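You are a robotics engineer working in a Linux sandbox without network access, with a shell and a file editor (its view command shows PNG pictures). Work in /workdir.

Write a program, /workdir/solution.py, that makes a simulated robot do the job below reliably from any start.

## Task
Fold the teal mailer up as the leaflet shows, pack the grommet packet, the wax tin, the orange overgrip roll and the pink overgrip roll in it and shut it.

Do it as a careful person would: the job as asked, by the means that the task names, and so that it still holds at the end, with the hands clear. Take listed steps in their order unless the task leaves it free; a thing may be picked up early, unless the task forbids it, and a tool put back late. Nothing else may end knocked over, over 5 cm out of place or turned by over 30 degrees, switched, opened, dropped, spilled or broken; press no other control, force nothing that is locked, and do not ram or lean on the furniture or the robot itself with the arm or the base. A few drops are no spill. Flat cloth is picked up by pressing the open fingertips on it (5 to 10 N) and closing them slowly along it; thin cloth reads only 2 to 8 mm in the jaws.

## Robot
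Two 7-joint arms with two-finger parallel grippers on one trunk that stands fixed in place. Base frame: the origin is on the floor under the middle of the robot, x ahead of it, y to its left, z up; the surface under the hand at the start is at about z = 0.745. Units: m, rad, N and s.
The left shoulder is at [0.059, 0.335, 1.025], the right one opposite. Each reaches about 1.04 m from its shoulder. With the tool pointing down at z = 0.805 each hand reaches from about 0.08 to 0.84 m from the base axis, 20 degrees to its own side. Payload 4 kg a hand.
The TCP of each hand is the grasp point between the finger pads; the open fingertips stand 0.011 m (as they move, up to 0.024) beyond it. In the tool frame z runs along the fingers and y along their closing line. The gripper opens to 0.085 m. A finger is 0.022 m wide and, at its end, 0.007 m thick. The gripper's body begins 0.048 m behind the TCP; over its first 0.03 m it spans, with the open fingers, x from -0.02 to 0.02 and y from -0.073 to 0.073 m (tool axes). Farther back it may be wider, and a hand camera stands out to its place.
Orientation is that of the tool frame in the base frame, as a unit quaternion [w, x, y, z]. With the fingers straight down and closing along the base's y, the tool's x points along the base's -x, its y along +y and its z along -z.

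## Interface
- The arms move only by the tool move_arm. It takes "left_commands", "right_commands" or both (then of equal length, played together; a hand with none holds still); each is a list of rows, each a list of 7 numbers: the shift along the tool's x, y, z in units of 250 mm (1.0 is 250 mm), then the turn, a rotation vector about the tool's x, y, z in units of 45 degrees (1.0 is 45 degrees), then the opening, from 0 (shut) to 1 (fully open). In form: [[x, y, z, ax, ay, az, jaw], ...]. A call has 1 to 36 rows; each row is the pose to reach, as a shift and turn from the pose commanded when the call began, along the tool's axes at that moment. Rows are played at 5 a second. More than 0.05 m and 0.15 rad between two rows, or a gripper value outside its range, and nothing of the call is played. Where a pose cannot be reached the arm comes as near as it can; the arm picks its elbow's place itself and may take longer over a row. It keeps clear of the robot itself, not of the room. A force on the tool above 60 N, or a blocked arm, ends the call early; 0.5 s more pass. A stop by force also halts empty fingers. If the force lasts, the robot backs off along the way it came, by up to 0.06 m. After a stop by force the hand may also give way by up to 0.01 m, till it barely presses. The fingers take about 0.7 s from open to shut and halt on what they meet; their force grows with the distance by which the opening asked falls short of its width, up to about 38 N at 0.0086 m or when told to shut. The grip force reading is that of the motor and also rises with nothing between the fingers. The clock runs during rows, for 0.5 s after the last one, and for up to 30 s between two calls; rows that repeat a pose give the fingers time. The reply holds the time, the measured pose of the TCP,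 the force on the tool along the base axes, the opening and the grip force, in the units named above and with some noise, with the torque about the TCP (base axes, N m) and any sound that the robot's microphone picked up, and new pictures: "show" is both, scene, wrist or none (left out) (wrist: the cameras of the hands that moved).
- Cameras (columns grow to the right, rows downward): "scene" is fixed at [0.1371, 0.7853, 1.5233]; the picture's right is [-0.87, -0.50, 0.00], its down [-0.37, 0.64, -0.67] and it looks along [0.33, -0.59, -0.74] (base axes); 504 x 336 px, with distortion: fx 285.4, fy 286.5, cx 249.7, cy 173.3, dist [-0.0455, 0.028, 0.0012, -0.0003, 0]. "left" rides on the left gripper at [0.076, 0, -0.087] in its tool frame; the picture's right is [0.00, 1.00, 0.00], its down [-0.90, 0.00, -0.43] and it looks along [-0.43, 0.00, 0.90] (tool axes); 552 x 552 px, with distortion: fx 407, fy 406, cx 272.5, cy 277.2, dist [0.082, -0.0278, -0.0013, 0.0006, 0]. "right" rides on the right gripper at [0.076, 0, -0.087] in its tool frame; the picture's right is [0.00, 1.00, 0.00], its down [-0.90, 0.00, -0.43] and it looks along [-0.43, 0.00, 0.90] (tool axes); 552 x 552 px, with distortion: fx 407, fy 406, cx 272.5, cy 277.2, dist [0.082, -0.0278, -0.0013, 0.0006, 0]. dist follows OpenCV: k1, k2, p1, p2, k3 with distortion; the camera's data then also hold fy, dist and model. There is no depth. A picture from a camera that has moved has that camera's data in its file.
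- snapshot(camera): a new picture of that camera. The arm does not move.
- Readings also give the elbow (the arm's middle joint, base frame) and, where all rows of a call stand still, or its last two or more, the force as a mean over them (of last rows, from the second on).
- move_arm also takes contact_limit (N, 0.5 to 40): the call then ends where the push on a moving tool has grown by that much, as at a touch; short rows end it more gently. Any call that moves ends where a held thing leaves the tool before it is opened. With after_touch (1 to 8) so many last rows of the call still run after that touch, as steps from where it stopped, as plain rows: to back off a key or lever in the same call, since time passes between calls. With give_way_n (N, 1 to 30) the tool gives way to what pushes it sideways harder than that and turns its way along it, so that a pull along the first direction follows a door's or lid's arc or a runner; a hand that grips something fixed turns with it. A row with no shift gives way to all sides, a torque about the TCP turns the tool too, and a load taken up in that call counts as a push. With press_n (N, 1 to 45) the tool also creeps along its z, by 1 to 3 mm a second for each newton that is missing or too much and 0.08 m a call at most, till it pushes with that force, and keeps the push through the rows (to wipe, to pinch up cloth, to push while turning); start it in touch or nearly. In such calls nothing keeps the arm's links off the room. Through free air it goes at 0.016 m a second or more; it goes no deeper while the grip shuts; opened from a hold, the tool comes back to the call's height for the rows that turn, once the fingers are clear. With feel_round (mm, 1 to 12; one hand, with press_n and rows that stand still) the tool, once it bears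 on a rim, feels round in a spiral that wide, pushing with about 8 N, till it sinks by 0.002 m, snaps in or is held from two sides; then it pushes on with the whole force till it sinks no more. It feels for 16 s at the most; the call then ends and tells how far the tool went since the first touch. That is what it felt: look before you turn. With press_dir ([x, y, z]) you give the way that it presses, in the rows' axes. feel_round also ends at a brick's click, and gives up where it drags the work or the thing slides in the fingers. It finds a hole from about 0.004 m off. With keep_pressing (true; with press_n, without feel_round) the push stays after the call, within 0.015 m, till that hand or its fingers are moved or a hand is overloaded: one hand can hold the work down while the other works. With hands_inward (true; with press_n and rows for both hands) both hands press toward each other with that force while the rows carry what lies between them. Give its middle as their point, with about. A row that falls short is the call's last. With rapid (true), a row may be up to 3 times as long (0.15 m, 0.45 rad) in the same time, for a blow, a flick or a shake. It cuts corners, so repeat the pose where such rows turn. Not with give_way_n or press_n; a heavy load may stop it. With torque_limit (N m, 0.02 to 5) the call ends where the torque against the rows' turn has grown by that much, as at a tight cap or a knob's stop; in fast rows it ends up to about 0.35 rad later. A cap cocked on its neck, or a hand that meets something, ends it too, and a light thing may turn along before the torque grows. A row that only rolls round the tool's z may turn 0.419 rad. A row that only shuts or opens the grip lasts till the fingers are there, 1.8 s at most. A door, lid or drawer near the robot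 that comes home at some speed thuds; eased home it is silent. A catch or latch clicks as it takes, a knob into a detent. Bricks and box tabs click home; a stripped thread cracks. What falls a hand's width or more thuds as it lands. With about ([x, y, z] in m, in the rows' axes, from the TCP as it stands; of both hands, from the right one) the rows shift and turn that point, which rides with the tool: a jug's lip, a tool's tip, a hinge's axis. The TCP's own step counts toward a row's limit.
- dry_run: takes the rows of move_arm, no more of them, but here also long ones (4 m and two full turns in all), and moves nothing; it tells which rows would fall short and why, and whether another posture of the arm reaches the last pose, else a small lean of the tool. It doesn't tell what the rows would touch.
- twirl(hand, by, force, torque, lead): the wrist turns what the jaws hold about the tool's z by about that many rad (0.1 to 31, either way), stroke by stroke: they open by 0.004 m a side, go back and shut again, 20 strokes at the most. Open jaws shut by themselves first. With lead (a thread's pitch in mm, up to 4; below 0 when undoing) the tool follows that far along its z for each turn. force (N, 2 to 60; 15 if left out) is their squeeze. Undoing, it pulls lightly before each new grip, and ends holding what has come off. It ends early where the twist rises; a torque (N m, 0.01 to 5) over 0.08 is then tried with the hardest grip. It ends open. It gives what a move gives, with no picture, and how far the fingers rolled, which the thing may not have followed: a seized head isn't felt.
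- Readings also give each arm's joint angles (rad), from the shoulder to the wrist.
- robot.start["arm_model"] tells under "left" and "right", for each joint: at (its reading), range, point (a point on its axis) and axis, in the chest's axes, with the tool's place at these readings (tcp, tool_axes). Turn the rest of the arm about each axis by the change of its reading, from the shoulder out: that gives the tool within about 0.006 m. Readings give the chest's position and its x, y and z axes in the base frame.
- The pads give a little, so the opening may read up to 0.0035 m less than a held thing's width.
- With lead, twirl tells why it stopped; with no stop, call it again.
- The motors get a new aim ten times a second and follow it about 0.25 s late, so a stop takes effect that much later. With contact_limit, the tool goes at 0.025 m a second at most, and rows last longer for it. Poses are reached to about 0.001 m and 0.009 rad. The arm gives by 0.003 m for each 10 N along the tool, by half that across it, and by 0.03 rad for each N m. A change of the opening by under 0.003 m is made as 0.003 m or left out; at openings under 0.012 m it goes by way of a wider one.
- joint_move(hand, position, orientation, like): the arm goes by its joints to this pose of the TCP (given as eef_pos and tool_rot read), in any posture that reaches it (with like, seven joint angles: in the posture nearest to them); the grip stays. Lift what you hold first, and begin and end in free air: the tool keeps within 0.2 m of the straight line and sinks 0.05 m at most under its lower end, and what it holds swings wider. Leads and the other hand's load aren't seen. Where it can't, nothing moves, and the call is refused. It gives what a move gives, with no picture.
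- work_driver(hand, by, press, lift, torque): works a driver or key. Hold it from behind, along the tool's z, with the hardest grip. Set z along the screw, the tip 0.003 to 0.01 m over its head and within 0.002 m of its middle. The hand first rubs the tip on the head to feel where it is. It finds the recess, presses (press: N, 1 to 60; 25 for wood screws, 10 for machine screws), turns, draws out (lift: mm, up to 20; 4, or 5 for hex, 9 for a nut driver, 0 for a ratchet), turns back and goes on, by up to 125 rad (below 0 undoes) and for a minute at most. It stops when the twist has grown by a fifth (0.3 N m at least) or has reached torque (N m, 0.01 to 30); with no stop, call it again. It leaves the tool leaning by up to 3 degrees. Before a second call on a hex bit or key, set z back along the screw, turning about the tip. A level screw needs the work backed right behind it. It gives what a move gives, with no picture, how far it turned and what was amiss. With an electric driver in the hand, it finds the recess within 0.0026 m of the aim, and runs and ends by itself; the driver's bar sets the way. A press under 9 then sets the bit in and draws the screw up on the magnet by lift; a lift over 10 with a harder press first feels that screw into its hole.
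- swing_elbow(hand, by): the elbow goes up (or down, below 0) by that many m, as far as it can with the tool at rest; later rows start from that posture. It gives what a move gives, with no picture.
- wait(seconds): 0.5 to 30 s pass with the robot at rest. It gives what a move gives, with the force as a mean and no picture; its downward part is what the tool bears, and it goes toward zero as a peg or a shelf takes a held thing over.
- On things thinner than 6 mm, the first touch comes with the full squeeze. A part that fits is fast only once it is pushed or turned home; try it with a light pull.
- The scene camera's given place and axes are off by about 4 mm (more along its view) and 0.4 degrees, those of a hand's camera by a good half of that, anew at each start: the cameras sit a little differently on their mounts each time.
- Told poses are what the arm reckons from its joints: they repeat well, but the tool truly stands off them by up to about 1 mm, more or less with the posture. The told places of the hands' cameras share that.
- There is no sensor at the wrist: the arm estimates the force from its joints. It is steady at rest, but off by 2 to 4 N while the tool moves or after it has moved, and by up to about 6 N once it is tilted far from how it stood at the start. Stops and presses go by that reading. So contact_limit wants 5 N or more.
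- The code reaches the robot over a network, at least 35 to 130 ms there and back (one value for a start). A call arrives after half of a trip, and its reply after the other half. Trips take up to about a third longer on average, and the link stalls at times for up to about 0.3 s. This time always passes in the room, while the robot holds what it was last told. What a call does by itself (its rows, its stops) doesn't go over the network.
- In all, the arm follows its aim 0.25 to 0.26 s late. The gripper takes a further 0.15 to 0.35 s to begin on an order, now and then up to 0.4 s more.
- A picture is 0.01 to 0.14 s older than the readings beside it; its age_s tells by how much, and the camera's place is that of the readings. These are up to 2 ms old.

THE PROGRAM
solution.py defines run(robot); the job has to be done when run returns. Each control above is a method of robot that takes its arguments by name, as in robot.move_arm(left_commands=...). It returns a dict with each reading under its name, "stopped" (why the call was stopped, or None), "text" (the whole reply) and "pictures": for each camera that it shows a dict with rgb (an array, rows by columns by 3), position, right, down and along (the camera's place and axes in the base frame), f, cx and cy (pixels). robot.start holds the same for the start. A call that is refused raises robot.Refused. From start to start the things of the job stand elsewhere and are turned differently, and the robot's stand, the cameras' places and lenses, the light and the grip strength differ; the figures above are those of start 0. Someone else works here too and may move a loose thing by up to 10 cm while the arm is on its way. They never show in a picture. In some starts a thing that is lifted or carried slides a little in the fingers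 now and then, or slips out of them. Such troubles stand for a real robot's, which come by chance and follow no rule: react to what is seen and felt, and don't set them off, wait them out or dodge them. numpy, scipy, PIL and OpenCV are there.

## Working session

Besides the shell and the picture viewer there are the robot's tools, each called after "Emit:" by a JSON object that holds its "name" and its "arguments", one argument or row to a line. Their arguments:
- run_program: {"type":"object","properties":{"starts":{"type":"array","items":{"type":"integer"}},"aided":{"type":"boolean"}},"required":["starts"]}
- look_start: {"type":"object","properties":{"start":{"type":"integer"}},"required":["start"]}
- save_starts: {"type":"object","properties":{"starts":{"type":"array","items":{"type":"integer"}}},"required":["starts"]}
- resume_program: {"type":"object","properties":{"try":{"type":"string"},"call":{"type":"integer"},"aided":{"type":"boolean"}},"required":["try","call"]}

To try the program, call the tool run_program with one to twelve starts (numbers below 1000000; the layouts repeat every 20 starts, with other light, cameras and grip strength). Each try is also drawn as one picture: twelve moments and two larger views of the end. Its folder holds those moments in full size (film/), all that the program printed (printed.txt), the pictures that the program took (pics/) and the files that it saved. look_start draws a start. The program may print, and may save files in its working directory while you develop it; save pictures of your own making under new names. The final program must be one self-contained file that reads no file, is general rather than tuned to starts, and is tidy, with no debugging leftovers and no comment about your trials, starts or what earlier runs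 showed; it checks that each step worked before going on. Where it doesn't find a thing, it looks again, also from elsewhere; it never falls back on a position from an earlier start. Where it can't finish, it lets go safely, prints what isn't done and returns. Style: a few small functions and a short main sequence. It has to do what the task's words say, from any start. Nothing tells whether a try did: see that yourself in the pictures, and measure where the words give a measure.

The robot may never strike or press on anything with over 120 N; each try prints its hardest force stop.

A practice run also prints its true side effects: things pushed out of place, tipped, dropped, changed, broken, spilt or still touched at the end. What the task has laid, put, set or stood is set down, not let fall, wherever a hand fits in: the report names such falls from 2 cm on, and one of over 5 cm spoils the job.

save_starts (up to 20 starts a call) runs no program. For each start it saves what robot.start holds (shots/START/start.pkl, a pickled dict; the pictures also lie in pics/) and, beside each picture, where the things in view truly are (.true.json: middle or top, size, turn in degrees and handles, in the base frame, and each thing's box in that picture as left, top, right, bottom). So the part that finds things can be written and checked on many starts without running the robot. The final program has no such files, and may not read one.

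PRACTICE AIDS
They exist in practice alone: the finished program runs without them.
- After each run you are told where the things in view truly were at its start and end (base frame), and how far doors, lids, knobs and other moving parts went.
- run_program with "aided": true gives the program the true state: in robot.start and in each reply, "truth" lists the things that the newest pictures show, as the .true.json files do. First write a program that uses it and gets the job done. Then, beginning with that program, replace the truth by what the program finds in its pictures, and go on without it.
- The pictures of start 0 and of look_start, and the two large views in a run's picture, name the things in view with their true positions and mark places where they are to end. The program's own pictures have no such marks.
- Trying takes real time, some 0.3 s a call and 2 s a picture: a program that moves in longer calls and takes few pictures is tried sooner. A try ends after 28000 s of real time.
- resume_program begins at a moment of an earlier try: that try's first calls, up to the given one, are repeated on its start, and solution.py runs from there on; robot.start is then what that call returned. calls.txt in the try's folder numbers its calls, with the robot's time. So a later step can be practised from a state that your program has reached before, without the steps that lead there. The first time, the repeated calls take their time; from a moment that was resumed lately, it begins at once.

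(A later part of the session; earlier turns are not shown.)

```bash
cd /workdir && cat lib.py && cat exp.py && cat mk.sh lg
```

```text
import numpy as np, pickle, time
from scipy.spatial.transform import Rotation as Rot
from PIL import Image
TABLE=0.745
np.set_printoptions(suppress=True)
def quat(q): return Rot.from_quat([q[1],q[2],q[3],q[0]])
def unit(v): v=np.array(v,float); return v/np.linalg.norm(v)
def aim(z,x):
    z=unit(z); x=np.array(x,float); x=unit(x-z*(x@z)); return Rot.from_matrix(np.c_[x,np.cross(z,x),z])
def ext(jaw): return 0.011+np.sqrt(0.05715**2-(jaw*0.0425-0.0049)**2)-0.0439+0.0009*jaw
def sd(a): return np.sin(np.radians(a))
def cd(a): return np.cos(np.radians(a))
SH={'outer wall':'O','wall top':'T','inner wall':'I','back ear':'be','front ear':'fe','lid wing':'W','back wall':'B','front wall':'F','tuck flap':'K','lid':'L'}
class Stop(Exception): pass
def run(robot):
    try: main(robot)
    except Stop: print('STOP')
class Rig:
    def __init__(s,robot):
        s.robot=robot; s.last=robot.start; s.cmd={}; s.n=0; s.log=open('log.txt','w'); s.T={}; s.known={'left':3,'right':3}; s.pd={}
        for h in('left','right'):
            s.sync(h); 
        s.jaw={h:min(1,s.last[h+'_grip_width']/0.085) for h in('left','right')}
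        s.o=np.array([0,0,TABLE]); s.R=Rot.identity(); s.truth()
    def say(s,*a): print(*a,file=s.log,flush=True)
    def sync(s,h): s.cmd[h]=(np.array(s.last[h+'_eef_pos']),quat(s.last[h+'_tool_rot']))
    def truth(s):
        t=s.last.get('truth')
        if not t: return
        if isinstance(t,dict): t=t['things']
        out=[]
        for x in t:
            s.T[x['name']]=x
            if 'now' in x:
                n=x['name'].replace('teal mailer ','')
                side=n[0] if n.startswith(('left','right')) else ''
                if abs(x['now'])>0.5: out.append(side+SH[n.replace('left ','').replace('right ','')]+'=%.1f'%x['now'])
        m=s.T.get('teal mailer')
        s.say('   TRUE',m and (m['centre'],m['yaw'],m['tilt']),' '.join(sorted(set(out))))
    def frame_truth(s):
        m=s.T['teal mailer']; s.o=np.array([*m['centre'][:2],TABLE]); s.R=Rot.from_euler('z',m['yaw'],degrees=True)
    def world(s,tip,R,jaw):
        Rw=s.R*R; return (s.o+s.R.apply(np.array(tip)/1000)-Rw.apply([0,0,ext(jaw)]),Rw,jaw)
    def tip(s,h,cmd=False):
        p,R=s.cmd[h] if cmd else (np.array(s.last[h+'_eef_pos']),quat(s.last[h+'_tool_rot']))
        return s.R.inv().apply(p+R.apply([0,0,ext(s.jaw[h])])-s.o)*1000
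    def rot(s,h): return s.R.inv()*s.cmd[h][1]
    def force(s,h): return s.R.inv().apply(s.last[h+'_ft_force'])
    def move(s,left=None,right=None,step=30,turn=7,show='none',tag='',free=False,**kw):
        """waypoints (tip mm, R, jaw) in box frame; equal counts for both hands"""
        W={h:w for h,w in(('left',left),('right',right)) if w}
        cur={h:(s.tip(h,True),s.rot(h),s.jaw[h]) for h in W}; rows={h:[] for h in W}
        for i in range(len(next(iter(W.values())))):
            n=1
            for h in W:
                a,b=cur[h],W[h][i]
                n=max(n,int(np.ceil(np.linalg.norm(np.array(b[0])-a[0])/step-1e-6)),int(np.ceil(np.degrees((a[1].inv()*b[1]).magnitude())/turn-1e-6)))
            for h in W:
                a,b=cur[h],W[h][i]; r=(a[1].inv()*b[1]).as_rotvec()
                for k in range(1,n+1):
                    t=k/n; rows[h].append(s.world(a[0]+(np.array(b[0])-a[0])*t,a[1]*Rot.from_rotvec(r*t),a[2]+(b[2]-a[2])*t))
                cur[h]=(np.array(b[0],float),b[1],b[2])
        N=len(next(iter(rows.values())))
        for i in range(0,N,36):
            args={}; start={h:(*s.cmd[h],0) for h in W}
            for h in W:
                p0,R0=s.cmd[h]
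                args[h+'_commands']=[[*map(float,R0.inv().apply(p-p0)/0.25),*map(float,(R0.inv()*R).as_rotvec()/(np.pi/4)),float(j)] for p,R,j in rows[h][i:i+36]]
            s.last=s.robot.move_arm(**args,show=show if i+36>=N else 'none',**kw); s.n+=1
            for h in W:
                p,R,j=rows[h][i:i+36][-1]; s.cmd[h]=(p,R); s.jaw[h]=j
            want={h:s.tip(h,True) for h in W}; err={h:np.degrees((s.cmd[h][1].inv()*quat(s.last[h+'_tool_rot'])).magnitude()) for h in W}
            for h in W:
                if s.last['stopped'] and 'row\'s line' in s.last['text']: s.on_line(h,[start[h]]+rows[h][i:i+36])
                elif s.last['stopped'] or 'press_n' in kw: s.sync(h); s.known[h]=0
                elif free:
                    s.known[h]+=1; g=1/s.known[h]; p,R=s.cmd[h]
                    s.cmd[h]=(p+g*(np.array(s.last[h+'_eef_pos'])-p),R*Rot.from_rotvec(g*(R.inv()*quat(s.last[h+'_tool_rot'])).as_rotvec()))
            extra=[l for l in s.last['text'].split('\n') if not l.startswith(('left_','right_','chest','time','left joints','right joints','truth','stops so far'))]
            s.say('#%d'%s.n,tag,*['%s%s d%s a%.1f F%s'%(h[0].upper(),s.tip(h).round(1),(s.tip(h)-want[h]).round(1),err[h],s.force(h).round(0)) for h in W],*['hold%s'%s.force(h).round(0) for h in s.pd if h not in W],*[e.replace('the force on the tool changed by as much as was asked; the commanded pose now lies on the row\'s line, as far along as the tool got','touch')[:200] for e in extra if 'row\'s line' not in e],'T' if 'row\'s line' in s.last['text'] else '')
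            if 'out of reach' in s.last['text']: raise Stop()
            if s.last['stopped'] and 'row\'s line' not in s.last['text'] and 'held thing' not in s.last['text']: raise Stop()
            if s.last['stopped']: break
        if show!='none': s.truth()
        return s.last
    def on_line(s,h,rows):
        m=np.array(s.last[h+'_eef_pos']); best=None
        for a,b in zip(rows,rows[1:]):
            e=b[0]-a[0]; t=np.clip((m-a[0])@e/max(e@e,1e-12),0,1); p=a[0]+t*e
            if best is None or np.linalg.norm(m-p)<best[0]: best=(np.linalg.norm(m-p),p,a[1]*Rot.from_rotvec(t*(a[1].inv()*b[1]).as_rotvec()))
        s.cmd[h]=best[1:]
    def look(s,cam='scene'):
        o=s.robot.snapshot(camera=cam); s.n+=1; k=s.last; s.last=o; s.say('#%d snap'%s.n,cam); s.truth(); s.last=k; return o
    def down(s,h): return [float(v) for v in s.cmd[h][1].inv().apply([0,0,-1])]
    def touch(s,h,x,y,R,z0=0,jaw=0):
        s.move(**{h:[([x,y,z0+5+low(R,jaw),],R,jaw)]},free=True)
        s.move(**{h:[([x,y,z0-3+low(R,jaw)],R,jaw)]},step=2,tag='table')
        return s.tip(h)[2]
    def hold(s,h,x,y,R,n=42,jaw=0,slant=0.25,z0=3):
        z=z0+low(R,jaw); p=np.array([x,y,z]); s.move(**{h:[([x,y,z+12],R,jaw),([x,y,z+7],R,jaw),([x,y,z+2],R,jaw)]},free=True,tag='near')
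        f0=s.force(h)[2]; a=R.apply([0,0,1]); d=unit([-slant*a[0],-slant*a[1],-1]); s.pd[h]=p; go=9
        for k in range(3):
            s.move(**{h:[(p+d*go,R,jaw)]*2},step=3,tag='hold %.0f'%go); f=s.force(h)[2]-f0
            if f>0.88*n or go>=34: break
            go=min(34,go*min(2.5,n/max(f,1)))
    def release(s,h,up=20):
        p=s.pd.pop(h); s.move(**{h:[(p,s.rot(h),s.jaw[h]),(p+[0,0,up],s.rot(h),s.jaw[h])]},step=8,tag='release')
    def reset(s,h,tip=None):
        t=s.last['time']; p,R,_=s.world(s.tip(h) if tip is None else tip,s.rot(h),s.jaw[h]); q=R.as_quat()
        s.last=s.robot.joint_move(hand=h,position=[float(v) for v in p],orientation=[float(v) for v in q[[3,0,1,2]]],like=s.last[h+'_joint angles']); s.n+=1
        s.cmd[h]=(np.array(p),R); s.known[h]=99; s.say('#%d reset'%s.n,h,(s.tip(h)-s.tip(h,True)).round(1),'dt %.1f'%(s.last['time']-t))
    def preload(s,h,d,first,want):
        """push along d till the arm is deflected by want mm"""
        d=unit(d); go=first
        for k in range(4):
            s.move(**{h:[(s.tip(h,True)+d*go,s.rot(h),s.jaw[h])]},step=3,tag='preload')
            go=want-(s.tip(h,True)-s.tip(h))@d
            if go<0.8: break
        return s.tip(h,True)
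    def ang(s,n): return s.T['teal mailer '+n]['now']
def lean(az,el,roll=0):
    d=np.array([cd(el)*cd(az),cd(el)*sd(az),sd(el)]); up=np.array([-sd(el)*cd(az),-sd(el)*sd(az),cd(el)])
    return aim(-d,up)*Rot.from_euler('z',roll,degrees=True)
def tilt(ax,ay,cam):
    return aim([-np.tan(np.radians(ax)),-np.tan(np.radians(ay)),-1],[cd(cam),sd(cam),0])
def low(R,jaw=0):
    "height of tip centre when lowest pad corner touches"
    m=R.as_matrix(); return 11*abs(m[2,0])+(6.5+42.5*jaw)*abs(m[2,1])
def wing_pose(B,L,W,v,u,side=-1,cam=1):
    "fingertip on the wing's plane, v along the lid, u out from the hinge"
    e=np.array([side,0,0.]); d=lambda t:np.array([0,cd(t),sd(t)]); n=np.array([0,-sd(B+L),cd(B+L)]); w=e*cd(W)+n*sd(W)
    return np.array([0,66.5,1.5])+63*d(B)+v*d(B+L)+92.4*e+u*w, aim(-w,cam*d(B+L))
CORN=np.array([[a*x,b*y,-h] for a in(-1,1) for b in(-1,1) for x,y,h in((11,6.5,0),(10,12.5,6))])
def on_face(P,n,R):
    "closed fingertip touching the face with normal n at P"
    return (P-n*(R.apply(CORN)@n).min(),R,0)
def slean(s,az,el,roll=0):
    "lean for the right side (s=1), mirrored for the left"
    return lean(az,el,roll) if s>0 else lean(180-az,el,-roll)
def ear_pose(s,e,wall,a,gap=0):
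    u=np.interp(a,[0,90],[44,48]); v=np.interp(a,[0,45,100],[33,30,20])
    "s side, e +1 back/-1 front"
    up=np.array([0,e*cd(wall),sd(wall)]); inn=np.array([0,-e*sd(wall),cd(wall)]); out=np.array([s,0,0.])
    w=out*cd(a)+inn*sd(a); n=out*sd(a)-inn*cd(a)
    P=np.array([100*s,66.5*e,1.5])+u*w+v*up+(1.5+gap)*n
    return on_face(P,n,slean(s,e*np.interp(a,[0,40,150],[10,5,-30]),np.interp(a,[0,150],[40,52]),e*np.interp(a,[0,60],[-20,0])))
def side_pt(O,TI,d):
    "(x,z) on the inner wall's outer face, and its normal"
    v=lambda a:np.array([cd(a),sd(a)]); n=v(O+TI-90)
    return np.array([103.2,1.5])+63.1*v(O)+6.7*v(O+np.interp(TI,[0,30,140,165,180],[0,12,15,40,80]))+d*v(O+TI)+1.5*n,n
def roll_pose(s,O,TI,el=None,w=None,d=33,gap=0,a=30,squeeze=0):
    P,n=side_pt(O,TI,d); Q=np.array([103.2,1.5])+a*np.array([cd(O),sd(O)])+1.5*np.array([sd(O),-cd(O)])
    if el is None: el=np.degrees(np.arctan2(Q[0]-P[0],P[1]-Q[1])); w=np.linalg.norm(P-Q)
    b=np.array([cd(el),sd(el)]); y=np.array([-sd(el),cd(el)])
    P=P+n*(gap-min(0,6.5*y@n,(12.5*y+6*b)@n)); c=P-y*w/2
    return ([s*c[0],0,c[1]],aim([-s*b[0],0,-b[1]],[0,-1,0]),max(0,w-squeeze)/85)

HAND={-1:'left',1:'right'}
def park(r,s):
    h=HAND[s]; r.move(**{h:[(r.tip(h,True)*[1,1,0]+[0,0,max(130,r.tip(h)[2])],r.rot(h),0),([s*230,-60,190],tilt(s*15,0,-90),0)]},free=True,step=45,turn=8)
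def hold_base(r,s,x=35,y=-5):
    h=HAND[s]; R=slean(s,0,62)
    r.move(**{h:[([s*(x+40),y,130],R,0),([s*x,y,45],R,0)]},free=True,step=45,turn=8); r.hold(h,s*x,y,R,42)
def front(r):
    V=tilt(0,0,-90); X=30
    R=slean(-1,0,55); r.move(left=[([-120,15,130],R,0),([15,20,45],R,0)],right=[([X+60,-145,120],V,0),([X,-144,30],V,0)],free=True,step=45,turn=8)
    z=r.touch('right',X,-144,V)-0.3
    r.move(right=[([X,-143,z],V,0)]); r.hold('left',15,20,R,45); y=r.preload('right',[0,1,0],14,9)[1]
    arc=lambda a,rad,dz=0,R=V:([X,y+61.5-rad*cd(a),rad*sd(a)-dz],R,0)
    r.move(right=[arc(a,61.5) for a in range(2,45,2)],show='scene')
    r.move(right=[arc(44,72),arc(25,80,8),arc(15,80,9)],step=8,show='scene')
    if r.ang('front wall')<12: raise Stop()
    r.move(right=[arc(a,67,10) for a in range(18,79,5)],show='scene')
    face=lambda a,gap=0:on_face(np.array([X,-66.5-50*cd(a)-(1.5+gap)*sd(a),1.5+50*sd(a)-(1.5+gap)*cd(a)]),np.array([0,-sd(a),-cd(a)]),tilt(min(20,(a-80)/1.5),0,-90))
    r.move(right=[face(a) for a in range(85,151,5)],show='scene')
    r.move(right=[face(a) for a in range(140,79,-10)]+[face(70,5),face(65,20)],show='scene')
    r.release('left')
def ear(r,s,e):
    h=HAND[s]; wall=r.ang('back wall' if e>0 else 'front wall'); p=ear_pose(s,e,wall,0,12)
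    W=[([s*195,p[0][1]*.8,100],p[1],0),(p[0]+[s*40,8*e,15],p[1],0),p]
    r.move(**{h:W},free=True,step=40,turn=8)
    r.move(**{h:[ear_pose(s,e,wall,a) for a in range(0,139,6)]},show='scene')
    p=ear_pose(s,e,wall,55,10)
    r.move(**{h:[ear_pose(s,e,wall,a) for a in range(125,64,-10)]+[p,(p[0]+[s*20,0,60],p[1],0)]},show='scene')


def crease(r,s):
    h=HAND[s]; V=tilt(0,0,-90-90*s)
    r.move(**{h:[([s*252,0,120],V,0),([s*251,0,30],V,0)]},free=True,step=40,turn=8)
    z=r.touch(h,s*251,0,V)-0.3
    r.move(**{h:[([s*250,0,z],V,0)]}); x=abs(r.preload(h,[-s,0,0],10,6.5)[0])
    arc=lambda a,rad,dz=0:([s*(x-65+rad*cd(a)),0,rad*sd(a)-dz],V,0)
    r.move(**{h:[arc(a,65) for a in range(2,47,2)]},show='scene')
    r.move(**{h:[arc(46,76),arc(25,84,8),arc(12,84,9)]},step=8)
    def at(O,TI,gap=0):
        P,n=side_pt(O,TI,61.5 if O+TI<90 else 49.5); return ([s*(P[0]+11-1+gap),0,P[1]-(12 if O+TI<90 else 0)],V,0)
    def path(*P,**k): r.move(**{h:[at(*t) for a,b in zip(P,P[1:]) for t in np.linspace(a,b,int(np.abs(np.subtract(a,b)).max()/5)+2)[1:]]},step=8,**k)
    path((0,12),(0,82),show='scene')
    path((0,82),(45,78),show='scene')
    path((45,78),(86,72),show='scene')
    path((86,72),(55,85),show='scene')
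    path((55,85),(52,112),show='scene')
    path((52,112),(45,60))
    r.move(**{h:[at(40,45,20)]},show='scene')
def roll(r,s,show='scene'):
    h=HAND[s]; d=38; p=roll_pose(s,40,50,38,30,gap=15,d=d)
    r.move(**{h:[(p[0]+np.array([s*35,0,25]),p[1],p[2]),p]},free=True,step=30,turn=8)
    r.move(**{h:[roll_pose(s,*a,d=d) for a in((42,52,38,30),(54,68,36,45),(64,84,34,56))]},step=6,turn=3,show=show)
    P=[(72,98),(78,110),(84,128),(89,150),(90,170),(90,180)]
    r.move(**{h:[roll_pose(s,*P[0],d=d)]},step=5,turn=3,show=show)
    for a,b in zip(P,P[1:]):
        r.move(**{h:[roll_pose(s,*t,squeeze=1,d=d) for t in np.linspace(a,b,5)[1:]]},step=6,turn=3,show=show); r.say('   w %.1f'%(r.last[h+'_grip_width']*1000),r.last[h+'_grip_force'])
        if r.force(h)[2]>30: raise Stop()
    p=(np.array([s*100,0,29.]),tilt(0,0,-90))
    r.move(**{h:[(p[0],p[1],0)]*3},show=show); r.say('   w %.1f'%(r.last[h+'_grip_width']*1000),r.last[h+'_grip_force'])
    r.move(**{h:[(p[0]-[0,0,10],p[1],0)]},step=2,show='both'); r.say('   w %.1f'%(r.last[h+'_grip_width']*1000),r.last[h+'_grip_force'])
    r.move(**{h:[(p[0],p[1],.25)]*3},show=show)
    r.move(**{h:[(p[0]+np.array([0,0,70]),p[1],.25)]},show='both')
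def ear_press(r,s,B,F,be=70):
    h=HAND[s]; R=tilt(s*5,0,-90-90*s+180*0); u=53*sd(be); X=s*(100+53*cd(be))
    def at(t,dz=0,lead=0):
        b,f=B+(91-B)*t,F+(91-F)*t; Y=lambda a:66.5+49.5*cd(a)-u*sd(a); Z=lambda a:1.5+49.5*sd(a)+u*cd(a)
        return ([X,(Y(b)-Y(f))/2,(Z(b)+Z(f))/2+dz],R,(Y(b)+Y(f)-13)/85)
    r.move(**{h:[([X,0,125],R,at(0)[2]),at(0,10)]},free=True,step=30,turn=8)
    r.move(**{h:[at(0,-1)]},step=4,show='both')
    T=np.linspace(0,1,17); r.move(**{h:[(*at(t,-1.5)[:2],at(min(1,t+.06))[2]) for t in T[1:]]},show='both')
    r.pd[h]=np.array(at(1)[0])
    r.move(**{h:[at(1,-12)]},step=3,show='scene')
def press_pose(s,t,B,F,dz=0,lead=0,be=70):
    R=tilt(s*5,0,-90-90*s); u=53*sd(be); X=s*(100+53*cd(be))
    Y=lambda a:66.5+49.5*cd(a)-u*sd(a); Z=lambda a:1.5+49.5*sd(a)+u*cd(a)
    b,f=B+(91-B)*t,F+(91-F)*t; t2=min(1,t+lead); b2,f2=B+(91-B)*t2,F+(91-F)*t2
    return (np.array([X,(Y(b)-Y(f))/2,(Z(b)+Z(f))/2+dz]),R,(Y(b2)+Y(f2)-13)/85)
def wall_pt(O,T,I,d):
    v=lambda a:np.array([cd(a),sd(a)]); n=v(O+T+I-90)
    return np.array([103.2,1.5])+63.1*v(O)+6.7*v(O+T)+d*v(O+T+I)+1.5*n,n
def rp(s,O,T,I,d,el=None,w=None,gap=0,down=0,a=30,squeeze=0):
    P,n=wall_pt(O,T,I,d); Q=np.array([103.2,1.5])+a*np.array([cd(O),sd(O)])+1.5*np.array([sd(O),-cd(O)])
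    if el is None: el=np.degrees(np.arctan2(Q[0]-P[0],P[1]-Q[1])); w=np.linalg.norm(P-Q)
    b=np.array([cd(el),sd(el)]); y=np.array([-sd(el),cd(el)])
    P=P+n*(gap-min(0,6.5*y@n,(12.5*y+6*b)@n)); c=P-y*w/2
    return (np.array([s*c[0],0,c[1]-down]),aim([-s*b[0],0,-b[1]],[0,-1,0]),max(0,w-squeeze)/85)
def stand_side(r,s):
    h=HAND[s]; V=tilt(0,0,-90-90*s)
    r.move(**{h:[([s*252,0,120],V,0),([s*251,0,30],V,0)]},free=True,step=40,turn=8)
    z=r.touch(h,s*251,0,V)-0.3
    r.move(**{h:[([s*250,0,z],V,0)]}); x=abs(r.preload(h,[-s,0,0],11,6.5)[0])
    arc=lambda a,rad,dz=0:([s*(x-65+rad*cd(a)),0,rad*sd(a)-dz],V,0)
    r.move(**{h:[arc(a,65) for a in range(2,47,2)]},show='scene')
    r.move(**{h:[arc(46,76),arc(25,84,8),arc(12,84,9)]},step=8)
    def edge(O,TI):
        P,n=side_pt(O,TI,61.5); return ([s*(P[0]+11-3),0,P[1]-10],V,0)
    def face(O,TI):
        P,n=side_pt(O,TI,51.5); return ([s*(P[0]+11-3),0,P[1]],V,0)
    r.move(**{h:[edge(O,TI) for O,TI in((2,13),(10,22),(18,28),(34,36),(48,42))]+[face(O,TI) for O,TI in((60,48),(70,52),(80,56))]},step=6,show='scene')
    r.move(**{h:[face(O,TI) for O,TI in((70,50),(52,38))]+[edge(40,22),([s*240,0,90],V,0)]},step=12,show='scene')
def seq(K,n=4): return [t for a,b in zip(K,K[1:]) for t in np.linspace(a,b,n+1)[1:]]
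def raise_wall(r,s,B=None,F=None):
    h=HAND[s]; g=HAND[-s]; d=14; pp=lambda *a,**k:press_pose(-s,*a,B=B,F=F,**k)
    p=rp(s,43,3,16,d,28,20,gap=12); W={h:[(p[0]+np.array([s*65,0,35]),p[1],p[2]),p]}
    if B: q=pp(0,dz=10); W[g]=[(q[0]+[0,0,45],q[1],q[2]),q]
    r.move(**W,free=True,step=30,turn=8)
    K=np.array([(0,43,3,16,28,20,-1),(.25,62,4,19,29,28,-1.5),(.6,80,5,21,30,36,-2.5),(1,89,8,24,32,46,-4)])
    T=[K[0]]+seq(K,5); W={h:[rp(s,*t[1:4],d,*t[4:6]) for t in T]}
    if B: W[g]=[pp(t[0],dz=t[6],lead=.06) for t in T]
    r.move(**W,step=6,turn=3,show='scene')
    if B: r.pd[g]=pp(1)[0]; r.move(**{g:[pp(1,dz=-18)]},step=3,show='scene')
def roll_side(r,s):
    h=HAND[s]; d=14
    K=[(89,8,24,0),(91,20,35,1),(91,50,42,4),(91,80,42,8),(91,100,22,16)]
    r.move(**{h:[rp(s,*t[:3],d,32,46,down=t[3]) for t in seq(K)]},step=4,turn=3,show='scene')
    r.move(**{h:[rp(s,90,90,30,d,32,46),rp(s,88,60,22,d,32,46,gap=3),rp(s,87,60,20,38,gap=4)]},step=6,turn=3,show='scene')
    d=38; P=[(87,60,20),(89,70,35),(90,80,55),(90,78,78),(90,72,98),(90,76,104)]
    for a,b in zip(P,P[1:]):
        r.move(**{h:[rp(s,*t,d,squeeze=1) for t in seq([a,b])]},step=6,turn=3,show='scene'); r.say('   w %.1f'%(r.last[h+'_grip_width']*1000),r.last[h+'_grip_force'])
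    p=np.array([s*100,0,29.]); V=tilt(0,0,-90)
    r.move(**{h:[(p,V,0)]*3},show='scene'); r.say('   w %.1f'%(r.last[h+'_grip_width']*1000),r.last[h+'_grip_force'])
    r.move(**{h:[(p,V,.5)]*3+[([s*100,0,85],V,.5)]},show='scene')
    r.move(**{h:[([s*97,0,85],V,0)]*2+[([s*97,0,74],V,0)]})
    r.move(**{h:[([s*97,0,52],V,0)]},step=3,show='scene'); r.pd[h]=np.array([s*97,0,66.])
def ears_again(r,s):
    h=HAND[s]; R=tilt(s*18,-4,-90-90*s)
    def at(a,gap=0):
        X=100+50*cd(a)+1.5*sd(a)+10+gap; Y=66.5-50*sd(a)+1.5*cd(a)
        return ([s*X,0,38],R,np.interp(a,[66,90,120,150],[16,11,11,28])/42.5)
    r.move(**{h:[([s*125,0,90],R,at(66)[2]),([s*150,0,70],R,at(66)[2]),at(60,10)]},free=True,step=20)
    r.move(**{h:[at(a) for a in range(66,151,6)]+[at(150)]},show='scene')
    r.move(**{h:[at(a) for a in range(138,77,-12)]+[at(70,8),([s*150,0,100],R,0)]},show='scene')

def lid_pt(X,L,v,u=0):
    return np.array([X,69-v*sd(L)-u*cd(L),64.5+v*cd(L)-u*sd(L)])
def wing_grip(s,L,W,v=87,u=35,out=0):
    d=np.array([0,-sd(L),cd(L)]); n=np.array([0,-cd(L),-sd(L)]); w=np.array([s,0,0])*cd(W)+n*sd(W)
    return lid_pt(s*(92.4+out),L,v)+u*w,aim(-d,-w)
def tuck_grip(L,K,X=62,u=38):
    t=np.array([0,-sd(L+K),cd(L+K)])
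    return lid_pt(X,L,129.5)+u*t,aim([-1,0,0],-t)
def tuck_push(L,K,u=30,gap=0,X=0):
    t=np.array([0,-sd(L+K),cd(L+K)]); n=np.array([0,cd(L+K),sd(L+K)])
    return on_face(lid_pt(X,L,129.5)+u*t+(1.5+gap)*n,n,tilt(12,-np.interp(L+K,[90,180],[5,25]),-90))
def carry(r,x,y,yaw):
    V=tilt(0,0,-90); p=np.array([-100,0,35.])
    r.move(left=[(r.tip('left')*[1,1,0]+[0,0,max(110,r.tip('left')[2])],r.rot('left'),0),(p+[0,0,70],V,.4),(p,V,.4)],free=True); r.move(left=[(p,V,0)])
    r.o=np.array([x,y,TABLE]); r.R=Rot.from_euler('z',yaw,degrees=True)
    r.move(left=[(r.tip('left',True)+[0,0,3],r.rot('left'),0),(p+[0,0,3],V,0),(p,V,0)],step=20,turn=4,show='scene'); r.move(left=[(p,V,.4)]); r.move(left=[(p+[0,0,80],V,.4)])
def leave_wing(r,s,L):
    h=HAND[s]; r.move(**{h:[(*wing_grip(s,L,89),0),(*wing_grip(s,L,89),.17)]},show='scene')
    r.move(**{h:[(*wing_grip(s,L,89,v=120),.17),(wing_grip(s,L,89,v=120,out=80)[0]+[0,0,20],wing_grip(s,L-15,89)[1],.17)]},step=15,show='scene')
def wings(r,Lmax=42):
    both=lambda f:{HAND[s]:f(s) for s in(-1,1)}
    r.move(**both(lambda s:[(np.array([s*170,-20,215]),tilt(0,0,-90),.4),(np.array([s*150,20,215]),wing_grip(s,0,0)[1],.4),(*wing_grip(s,0,0,v=140),.4)]),free=True,step=40,turn=8)
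    r.move(**both(lambda s:[(*wing_grip(s,0,0),.4)]),step=20)
    r.move(**both(lambda s:[(*wing_grip(s,0,0),0)]))
    r.move(**both(lambda s:[(*wing_grip(s,0,W),0) for W in range(5,96,5)]),show='scene')
    r.move(**both(lambda s:[(*wing_grip(s,L,np.interp(L,[27,40],[95,91])),0) for L in range(3,Lmax+1,3)]),show='scene')
def tuck(r,L=42):
    leave_wing(r,1,L)
    r.move(right=[(np.array([200,-60,190]),slean(1,0,50),.5),(*tuck_grip(L,0,X=130),.5)],free=True,step=40,turn=8,show='scene')
    r.move(right=[(*tuck_grip(L,0),.5)],step=20); r.move(right=[(*tuck_grip(L,0),0)],show='scene')
    leave_wing(r,-1,L)
    r.move(right=[(*tuck_grip(L+K/9,K),0) for K in range(5,91,5)],show='scene')
    r.move(right=[(*tuck_grip(*t),0) for t in seq([(52,90),(55,45),(76,35)],8)],show='scene')
    r.move(right=[(*tuck_grip(*t),0) for t in seq([(76,35),(44,44)],8)]+[(*tuck_grip(44,44),.2)],show='scene')
    r.move(right=[(*tuck_grip(44,44,X=120),.2)],step=15,show='scene')
def shut(r,L=46,K=46):
    R=tilt(-15,12,90); p=tuck_push(L,K,gap=12)
    r.move(left=[(np.array([-120,110,200]),R,0),(np.array([-10,100,130]),R,0),(np.array([0,88,40]),R,0),(np.array([0,82,35]),R,0)],free=True)
    r.move(right=[(np.array([150,-60,240]),slean(1,0,50),0),(p[0]+[20,0,50],p[1],0),p],free=True,step=40,turn=8,show='scene')
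    P=[(L,K),(L+3,70),(L+6,92),(57,106),(68,106),(75,104)]
    for a,b in zip(P,P[1:]): r.move(right=[tuck_push(*t) for t in seq([a,b])],step=6,show='scene')
    p=tuck_push(75,95,gap=15); V=tilt(12,-8,-90)
    r.move(right=[p,(p[0]+[0,0,55],V,0),(lid_pt(0,70,108)+[0,0,12],V,0)],step=15,show='scene')
    r.move(right=[(lid_pt(0,L,108)+[0,0,3],V,0) for L in range(75,91,3)],show='scene')
    r.move(right=[(lid_pt(0,90,108)+[0,0,-6],V,0)],step=3,show='scene')
    r.move(right=[(lid_pt(30,90,108)+[0,0,80],V,0)],left=[(np.array([-20,110,140]),R,0)],show='both')

def pack(r,name,X,Y,w,az):
    t=r.T[name]; c=r.R.inv().apply(np.array(t['centre'])-r.o)*1000; c[2]=9+5
    V=tilt(0,-10,-90); R=Rot.from_euler('z',az+90,degrees=True)*V; jaw=(w+22)/85
    r.move(right=[(r.tip('right')*[1,1,0]+[0,0,130],r.rot('right'),jaw),(c+[0,0,110],R,jaw),(c,R,jaw)],free=True,step=40,turn=8)
    g=(w-5)/85; r.move(right=[(c,R,g)]); r.say('   w %.1f'%(r.last['right_grip_width']*1000),r.last['right_grip_force'])
    p=np.array([X,Y,8.5])
    r.move(right=[(c+[0,0,90],R,g),(p+[0,0,90],V,g),(p+[0,0,10],V,g),(p,V,g)],step=30,turn=8); r.say('   w %.1f'%(r.last['right_grip_width']*1000),r.force('right').round())
    r.move(right=[(p,V,(w+7)/85)]); r.move(right=[(p+[0,0,110],V,(w+7)/85)],show='scene')
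def main(robot):
    r=Rig(robot); r.frame_truth(); r.reset('left'); r.reset('right')
    r.move(right=[([60,-40,170],r.rot('right'),.4),([170,-40,200],r.rot('right'),.4)])
    wings(r); tuck(r); r.frame_truth()
    if r.ang('lid')<28: raise Stop()
    shut(r,r.ang('lid')-1,r.ang('tuck flap')); r.look()
cat lib.py exp.py > solution.py; python3 -m py_compile solution.py
#!/bin/sh
d=$(ls -d /workdir/runs/*|tail -1); cat ${2:-$d}/log.txt | sed -e 's/\([0-9]\)\. /\1 /g; s/\.\]/]/g; s/  */ /g; s/\[ /[/g; s/ \]/]/g; s/, 0\.74[67]\]//; s/TRUE //; s/ a0\.[0-9]//' | awk '/^#/{printf "\n%s",$0;next}{printf " %s",$0}' | grep -v -e ' near ' -e ' table ' | sed -e "s/ \(${X:-zzz}\)=[-0-9.]*//g" | tail -${1:-40} | cut -c1-230; echo
```

```bash
cd /workdir && cat col.py kin.py vis.py; cat runs/024_start11/solution.py | sed -n '/^def main/,$p'; ls runs/039_start11 runs/039_start11/film; cat runs/039_start11/calls.txt | tail -40
```

```text
import numpy as np
from scipy.spatial.transform import Rotation as Rot
from scipy.spatial import cKDTree
from lib import aim,sd,cd,ext,unit
from kin import ARM
def prism(poly,x0,x1,d=4):
    P=np.array(poly,float); out=[]
    for a,b in zip(P,np.roll(P,-1,0)):
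        n=int(np.linalg.norm(b-a)/d)+1; out+= [a+(b-a)*k/n for k in range(n)]
    E=np.array(out); pts=[np.c_[np.full(len(E),x),E] for x in np.linspace(x0,x1,int((x1-x0)/d)+2)]
    G=np.stack(np.meshgrid(np.arange(P[:,0].min(),P[:,0].max(),d),np.arange(P[:,1].min(),P[:,1].max(),d)),-1).reshape(-1,2); G=G[sdf(P,G)<0]
    return np.vstack(pts+[np.c_[np.full(len(G),x),G] for x in(x0,x1)])
def sdf(P,Q):
    d=np.full(len(Q),1e9); ins=np.zeros(len(Q),bool)
    for a,b in zip(P,np.roll(P,-1,0)):
        e=b-a; t=np.clip((Q-a)@e/(e@e),0,1); d=np.minimum(d,np.linalg.norm(Q-a-t[:,None]*e,axis=1))
        if a[1]!=b[1]: ins^=((a[1]>Q[:,1])!=(b[1]>Q[:,1]))&(Q[:,0]<a[0]+(Q[:,1]-a[1])*e[0]/e[1])
    return np.where(ins,-d,d)
def rect(a,b,c,d): return [(a,c),(b,c),(b,d),(a,d)]
def cyl(r,h0,h1,d=7):
    a=np.arange(0,2*np.pi,d/r); return np.vstack([np.c_[r*np.cos(a),r*np.sin(a),0*a+h] for h in np.arange(h0,h1,d)])
_c={}
def grip(jaw):
    jaw=round(jaw,2)
    if jaw in _c: return _c[jaw]
    g=jaw*42.5; s=(ext(jaw)-ext(0))*1000; k=62+13*np.sqrt(jaw); kh=86+(103+13-86)*jaw**0.7+s
    m=lambda P:np.vstack([P,P*[1,-1,1]])
    parts={'pad':m(prism(rect(g,g+6.5,0,37),-11,11,2.5)),'back':m(prism(rect(g+6.5,g+12.5,6,41),-10,10,3)),
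     'link':m(prism([(g+1,38),(g+14,40),(g+30,44),(k,kh-3),(k-3,kh+6),(40,104+s),(8,80+s)],-14,14)),
     'link2':m(prism([(g*.7+2,60+s/2),(g*.7+18,60+s/2),(k-20,kh),(20,105+s),(2,85+s)],-19.5,19.5,5)),
     'palm':prism([(-20,72+s),(20,72+s),(42,104+s),(38,125+s),(-38,125+s),(-42,104+s)],-16,16,5),
     'body':cyl(38,125+s,168+s),'box':prism(rect(-16,16,106+s,143+s),-55,-30,6),
     'cam':np.vstack([prism(rect(-16,16,108+s,141+s),62,99,6),prism(rect(-5,5,130+s,152+s),36,62,6)]),
     'wrist':np.vstack([cyl(46,168+s,380+s,9),prism(rect(-46,46,168+s,200+s),0,80,8)])}
    _c[jaw]={n:P*[1,1,-1] for n,P in parts.items()}; return _c[jaw]
def hand(tip,R,jaw): return {n:R.apply(P)+tip for n,P in grip(jaw).items()}
EAR=[(0,2.5),(58,2.5),(62,6.5),(62,44.5),(37,58.5),(0,60.5)]
WING=[(0,2),(18.6,8.5),(30.6,23.5),(42.6,41.5),(53,59),(53,104),(0,122.5)]
def panels(B=0,F=0,L=0,K=0,**a):
    """name -> (origin, u, v, polygon); mid-plane"""
    X=np.array([1.,0,0]);Y=np.array([0,1.,0]);Z=np.array([0,0,1.]); o={}
    o['base']=(Z*1.5,X,Y,rect(-103,103,-66.5,66.5))
    d=lambda e,t:e*cd(t)+Z*sd(t); n=lambda e,t:-e*sd(t)+Z*cd(t)
    pb=Y*66.5+Z*1.5; pf=-Y*66.5+Z*1.5; pl=pb+63*d(Y,B); pk=pl+129.5*d(Y,B+L)
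    o['B']=(pb,X,d(Y,B),rect(-100,100,0,63)); o['F']=(pf,X,d(-Y,F),rect(-100,100,0,61.5))
    o['L']=(pl,X,d(Y,B+L),rect(-92.4,92.4,0,129.5)); o['K']=(pk,X,d(Y,B+L+K),[(-87.4,0),(87.4,0),(87.4,40),(81,51),(68,56.5),(-68,56.5),(-81,51),(-87.4,40)])
    for k,s in(('l',-1),('r',1)):
        g=lambda q:a.get(k+q,a.get(q,0)); e=s*X
        o[k+'be']=(pb+100*e,e*cd(g('be'))+n(Y,B)*sd(g('be')),d(Y,B),EAR); o[k+'fe']=(pf+100*e,e*cd(g('fe'))+n(-Y,F)*sd(g('fe')),d(-Y,F),EAR)
        o[k+'W']=(pl+92.4*e,e*cd(g('W'))+n(Y,B+L)*sd(g('W')),d(Y,B+L),WING)
        po=103.2*e+1.5*Z; pt=po+63.1*d(e,g('O')); pi=pt+6.7*d(e,g('O')+g('T'))
        o[k+'O']=(po,d(e,g('O')),Y,rect(0,63.1,-67.5,67.5)); o[k+'T']=(pt,d(e,g('O')+g('T')),Y,rect(0,6.7,-64,64))
        o[k+'I']=(pi,d(e,g('O')+g('T')+g('I')),Y,[(0,-63.5),(61.5,-60),(61.5,60),(0,63.5)])
    return o
def gaps(H,P,lim=12):
    out=[]
    for hn,Q in H.items():
        z=Q[:,2].min()
        if z<lim: out.append((z,hn,'table'))
        for pn,(o,u,v,poly) in P.items():
            if pn=='base' and hn in('pad','back'): continue
            D=Q-o; w=D@np.cross(u,v); m=np.abs(w)<lim+2
            if not m.any(): continue
            s=sdf(np.array(poly,float),np.c_[D[m]@u,D[m]@v]); g=np.hypot(np.maximum(s,0),np.maximum(np.abs(w[m])-1.5,0)).min()
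            if (s<0).any() and w[m][s<0].min()<-1.5 and w[m][s<0].max()>1.5 and g<1: g=max(s[np.abs(w[m])<3].min(),-min(-w[m][s<0].min(),w[m][s<0].max()))
            if g<lim: out.append((g,hn,pn))
    return sorted(out)
def fmt(G): return ' '.join('%s-%s:%.0f'%(a,b,g) for g,a,b in G)
def between(H1,H2):
    t=cKDTree(np.vstack(list(H2.values()))); return min((t.query(Q)[0].min(),n) for n,Q in H1.items())
def lean(az,el,roll=0):
    """hand lies from the tip toward azimuth az (deg from +X, ccw), elevation el; roll 0: camera on top"""
    d=np.array([cd(el)*cd(az),cd(el)*sd(az),sd(el)]); up=np.array([-sd(el)*cd(az),-sd(el)*sd(az),cd(el)])
    return aim(-d,up)*Rot.from_euler('z',roll,degrees=True)
import json
LAY=[];LEAF=[]
for i in range(20):
    T={}
    for c in ['scene','left','right']:
        for t in json.load(open(f'/workdir/shots/{i}/pics/000_{c}.true.json'))['things']: T[t['name']]=t
    m=T['teal mailer']; LAY.append((*m['centre'][:2],m['yaw'])); LEAF.append(T.get('mailer leaflet'))
def reach(h,W,lay,q=None,shift=(0,0)):
    x,y,yaw=lay; Rb=Rot.from_euler('z',yaw,degrees=True); a=ARM[h]; q=a.q0 if q is None else q; E=[];Q=[]
    for tip,R,jaw in W:
        Rw=Rb*R; p=np.array([x+shift[0],y+shift[1],.745])+Rb.apply(np.array(tip)/1000)-Rw.apply([0,0,ext(jaw)])
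        q,w=a.follow(q,p,Rw.as_matrix()); E.append(w); Q.append(q)
    return np.array(E),np.array(Q)
def reach_all(h,W,shift=(0,0),lays=(0,2,7,8,11,13,17,18)):
    a=ARM[h]
    for i in lays:
        E,Q=reach(h,W,LAY[i],shift=shift); m=np.minimum(Q-a.lim[:,0],a.lim[:,1]-Q)
        print(i,LAY[i],'err',{k:round(e*1000) for k,e in enumerate(E) if e>0.002},'margin',m.min(0).round(2))
def tilt(ax,ay,xdir):
    """hand leans by ax deg toward +X and ay deg toward +Y"""
    return aim([-np.tan(np.radians(ax)),-np.tan(np.radians(ay)),-1],xdir)
def leaflet(H,foot):
    return min(((foot-Q[:,1])*sd(54)+Q[:,2]*cd(54)).min() for Q in H.values())
from lib import tilt,lean,low
import numpy as np,pickle
from scipy.spatial.transform import Rotation as Rot
S=pickle.load(open('/workdir/shots/0/start.pkl','rb'))
def rm(a,t):
    K=np.array([[0,-a[2],a[1]],[a[2],0,-a[0]],[-a[1],a[0],0]]); return np.eye(3)+np.sin(t)*K+(1-np.cos(t))*K@K
class Arm:
    def __init__(s,h):
        m=S['arm_model'][h]; c=np.array(S['chest position']); s.h=h
        s.q0=np.array(m['at']); s.lim=np.array(m['range']); s.P=np.array(m['point'])+c; s.A=np.array(m['axis']); s.A/=np.linalg.norm(s.A,axis=1)[:,None]
        s.t=np.array(m['tcp'])+c; s.R=Rot.from_matrix(np.array(m['tool_axes']).T).as_matrix()
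    def fk(s,q):
        R=np.eye(3); t=np.zeros(3); P=[];A=[]
        for i in range(7):
            P.append(R@s.P[i]+t); A.append(R@s.A[i]); r=rm(s.A[i],q[i]-s.q0[i]); t=t+R@(s.P[i]-r@s.P[i]); R=R@r
        return R@s.t+t,R@s.R,np.array(P),np.array(A)
    def ik(s,q,p,R,n=40,gain=0.15):
        q=q.copy(); mid=s.lim.mean(1); half=(s.lim[:,1]-s.lim[:,0])/2
        for it in range(n):
            t,Rt,P,A=s.fk(q); e=np.r_[p-t,0.3*Rot.from_matrix(R@Rt.T).as_rotvec()]
            if it>3 and np.linalg.norm(e)<1e-4: break
            J=np.vstack([np.cross(A,t-P).T,0.3*A.T]); W=np.ones(7)
            for k in range(2):
                Jw=J*W; Ji=Jw.T@np.linalg.inv(Jw@Jw.T+1e-4*np.eye(6)); dq=Ji@e
                if it<3:
                    u=(q-mid)/half; dq+=(np.eye(7)-Ji@Jw)@(-gain*np.sign(u)*np.clip(np.abs(u)-0.75,0,1)*4*W)
                out=((q+dq<s.lim[:,0])|(q+dq>s.lim[:,1]))
                if not out.any(): break
                W[out]=1e-3
            q=np.clip(q+dq*min(1,0.3/np.abs(dq).max()),s.lim[:,0],s.lim[:,1])
        t,Rt,P,A=s.fk(q); return q,np.linalg.norm(p-t),Rot.from_matrix(R@Rt.T).magnitude()
    def follow(s,q,p,R):
        t,Rt,_,_=s.fk(q); r=Rot.from_matrix(Rt.T@R).as_rotvec(); n=int(max(np.linalg.norm(p-t)/0.04,np.linalg.norm(r)/0.15))+1; w=0
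        for k in range(1,n+1):
            q,e,a=s.ik(q,t+(p-t)*k/n,Rt@Rot.from_rotvec(r*k/n).as_matrix()); w=max(w,e+0.3*a)
        return q,w
ARM={h:Arm(h) for h in('left','right')}
if __name__=='__main__':
    a=ARM['left']
    for q,p,r in (([-0.253,0.281,-0.482,1.7,0.086,1.269,2.562],[0.4236,0.2725,1.0068],[-0.044,-0.165,0.985,-0.007]),([-0.023,0.539,-0.447,1.897,0.22,0.843,2.276],[0.4233,0.2019,0.8568],[-0.049,-0.166,0.985,-0.006])):
        print(a.fk(np.array(q))[0],p); print(a.follow(a.q0,np.array(p),Rot.from_quat(r[1:]+r[:1]).as_matrix()),q)
import json,numpy as np,cv2
from PIL import Image
def load(p):
    c=json.load(open(p+'.json')); c['rgb']=np.array(Image.open(p+'.png').convert('RGB')); return c
def proj(c,P):
    d=np.asarray(P,float)-c['position']; z=d@np.array(c['along']); x=d@np.array(c['right'])/z; y=d@np.array(c['down'])/z
    k1,k2,p1,p2,k3=c['dist']; r=x*x+y*y; g=1+k1*r+k2*r*r+k3*r**3
    u=c['f']*(x*g+2*p1*x*y+p2*(r+2*x*x))+c['cx']; v=c['fy']*(y*g+p1*(r+2*y*y)+2*p2*x*y)+c['cy']
    bad=(z<=0)|(r>1.6); return np.stack([np.where(bad,-99,u),np.where(bad,-99,v)],-1)
def ortho(c,o,yaw,xr,yr,res,z=0.748):
    X,Y=np.meshgrid(np.arange(xr[0],xr[1],res),np.arange(yr[1],yr[0],-res)); a=np.radians(yaw)
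    P=np.stack([o[0]+(X*np.cos(a)-Y*np.sin(a))/1000,o[1]+(X*np.sin(a)+Y*np.cos(a))/1000,0*X+z],-1)
    uv=proj(c,P).astype(np.float32); return cv2.remap(c['rgb'],uv[...,0],uv[...,1],cv2.INTER_CUBIC)
def main(robot):
    r=Rig(robot); r.frame_truth(); V=tilt(0,0,0); Rh=lean(-52,36,-50)
    r.move(left=[([-160,210,100],V,0),([-161,210,20],V,0)],right=[([150,-40,200],tilt(0,0,-90),0),([0,200,50],Rh,0)],free=True)
    r.hold('right',0,205,Rh,35)
    z=r.touch('left',-161,210,V)-0.3
    r.move(left=[([-160,210,z],V,0)]); x=r.preload('left',[1,0,0],9,5.5)[0]
    arc=lambda a,rad,dz=0:([x+48-rad*cd(a),210,rad*sd(a)-dz],V,0)
    r.move(left=[arc(a,48) for a in range(3,46,3)])
    r.move(left=[arc(45,54),arc(25,62,8),arc(15,62,10)],step=8)
    r.move(left=[arc(a,52,10) for a in range(18,79,5)],show='scene')
    if r.ang('left lid wing')<30: raise Stop()
    wp=lambda B,W,u=23,jaw=0:(*wing_pose(B,0,W,50,u),jaw)
    r.move(left=[([-150,210,52],V,0),wp(0,50,75,.45)],free=True)
    r.release('right'); Rh=lean(-55,36,-50)
    r.move(right=[([-45,-43,50],Rh,0)],free=True,show='scene')
    r.frame_truth()
    r.hold('right',-45,-43,Rh,45)
    r.move(left=[wp(0,45,23,.45)],step=15,show='scene')
    r.move(left=[wp(0,45,23,0)],show='both')
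    P=[(0,45),(20,45),(45,42),(70,32),(90,22),(115,0),(140,-22)]
    for (b0,w0),(b1,w1) in zip(P,P[1:]):
        r.move(left=[wp(b0+(b1-b0)*t,w0+(w1-w0)*t) for t in np.linspace(0,1,6)[1:]],show='scene')
    r.move(left=[wp(b,np.interp(b,*zip(*P))) for b in range(135,74,-5)],show='scene')
    r.move(left=[wp(75,30,23,.4)],show='scene')
    r.move(left=[wp(75,30,80,.4)],show='scene')
    r.release('right')
    r.look()
runs/039_start11:
calls.txt
film
film.png
log.txt
pics
printed.txt
solution.py

runs/039_start11/film:
00_397s.png
01_398s.png
02_418s.png
03_420s.png
04_423s.png
05_429s.png
06_434s.png
07_436s.png
08_441s.png
09_444s.png
10_449s.png
11_449s.png
156 354.4 s joint_move
157 356.4 s move_arm
158 358.5 s move_arm
159 360.8 s move_arm
160 365.5 s move_arm
161 366.9 s move_arm
162 368.7 s move_arm
163 370.1 s move_arm
164 371.3 s move_arm
165 372.9 s move_arm
166 373.0 s snapshot
167 376.6 s move_arm
168 377.9 s move_arm
169 382.3 s move_arm
170 383.8 s move_arm
171 385.2 s move_arm
172 388.4 s move_arm
173 389.7 s move_arm
174 393.7 s move_arm
175 395.0 s move_arm
176 398.0 s move_arm
177 398.8 s joint_move
178 399.6 s joint_move
179 401.6 s move_arm
180 406.2 s move_arm
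181 407.4 s move_arm
182 409.0 s move_arm
183 413.4 s move_arm
184 418.3 s move_arm
185 420.2 s move_arm
186 422.8 s move_arm
187 429.4 s move_arm
188 430.9 s move_arm
189 432.2 s move_arm
190 433.6 s move_arm
191 436.3 s move_arm
192 440.5 s move_arm
193 444.3 s move_arm
194 447.1 s move_arm
195 448.5 s move_arm
```

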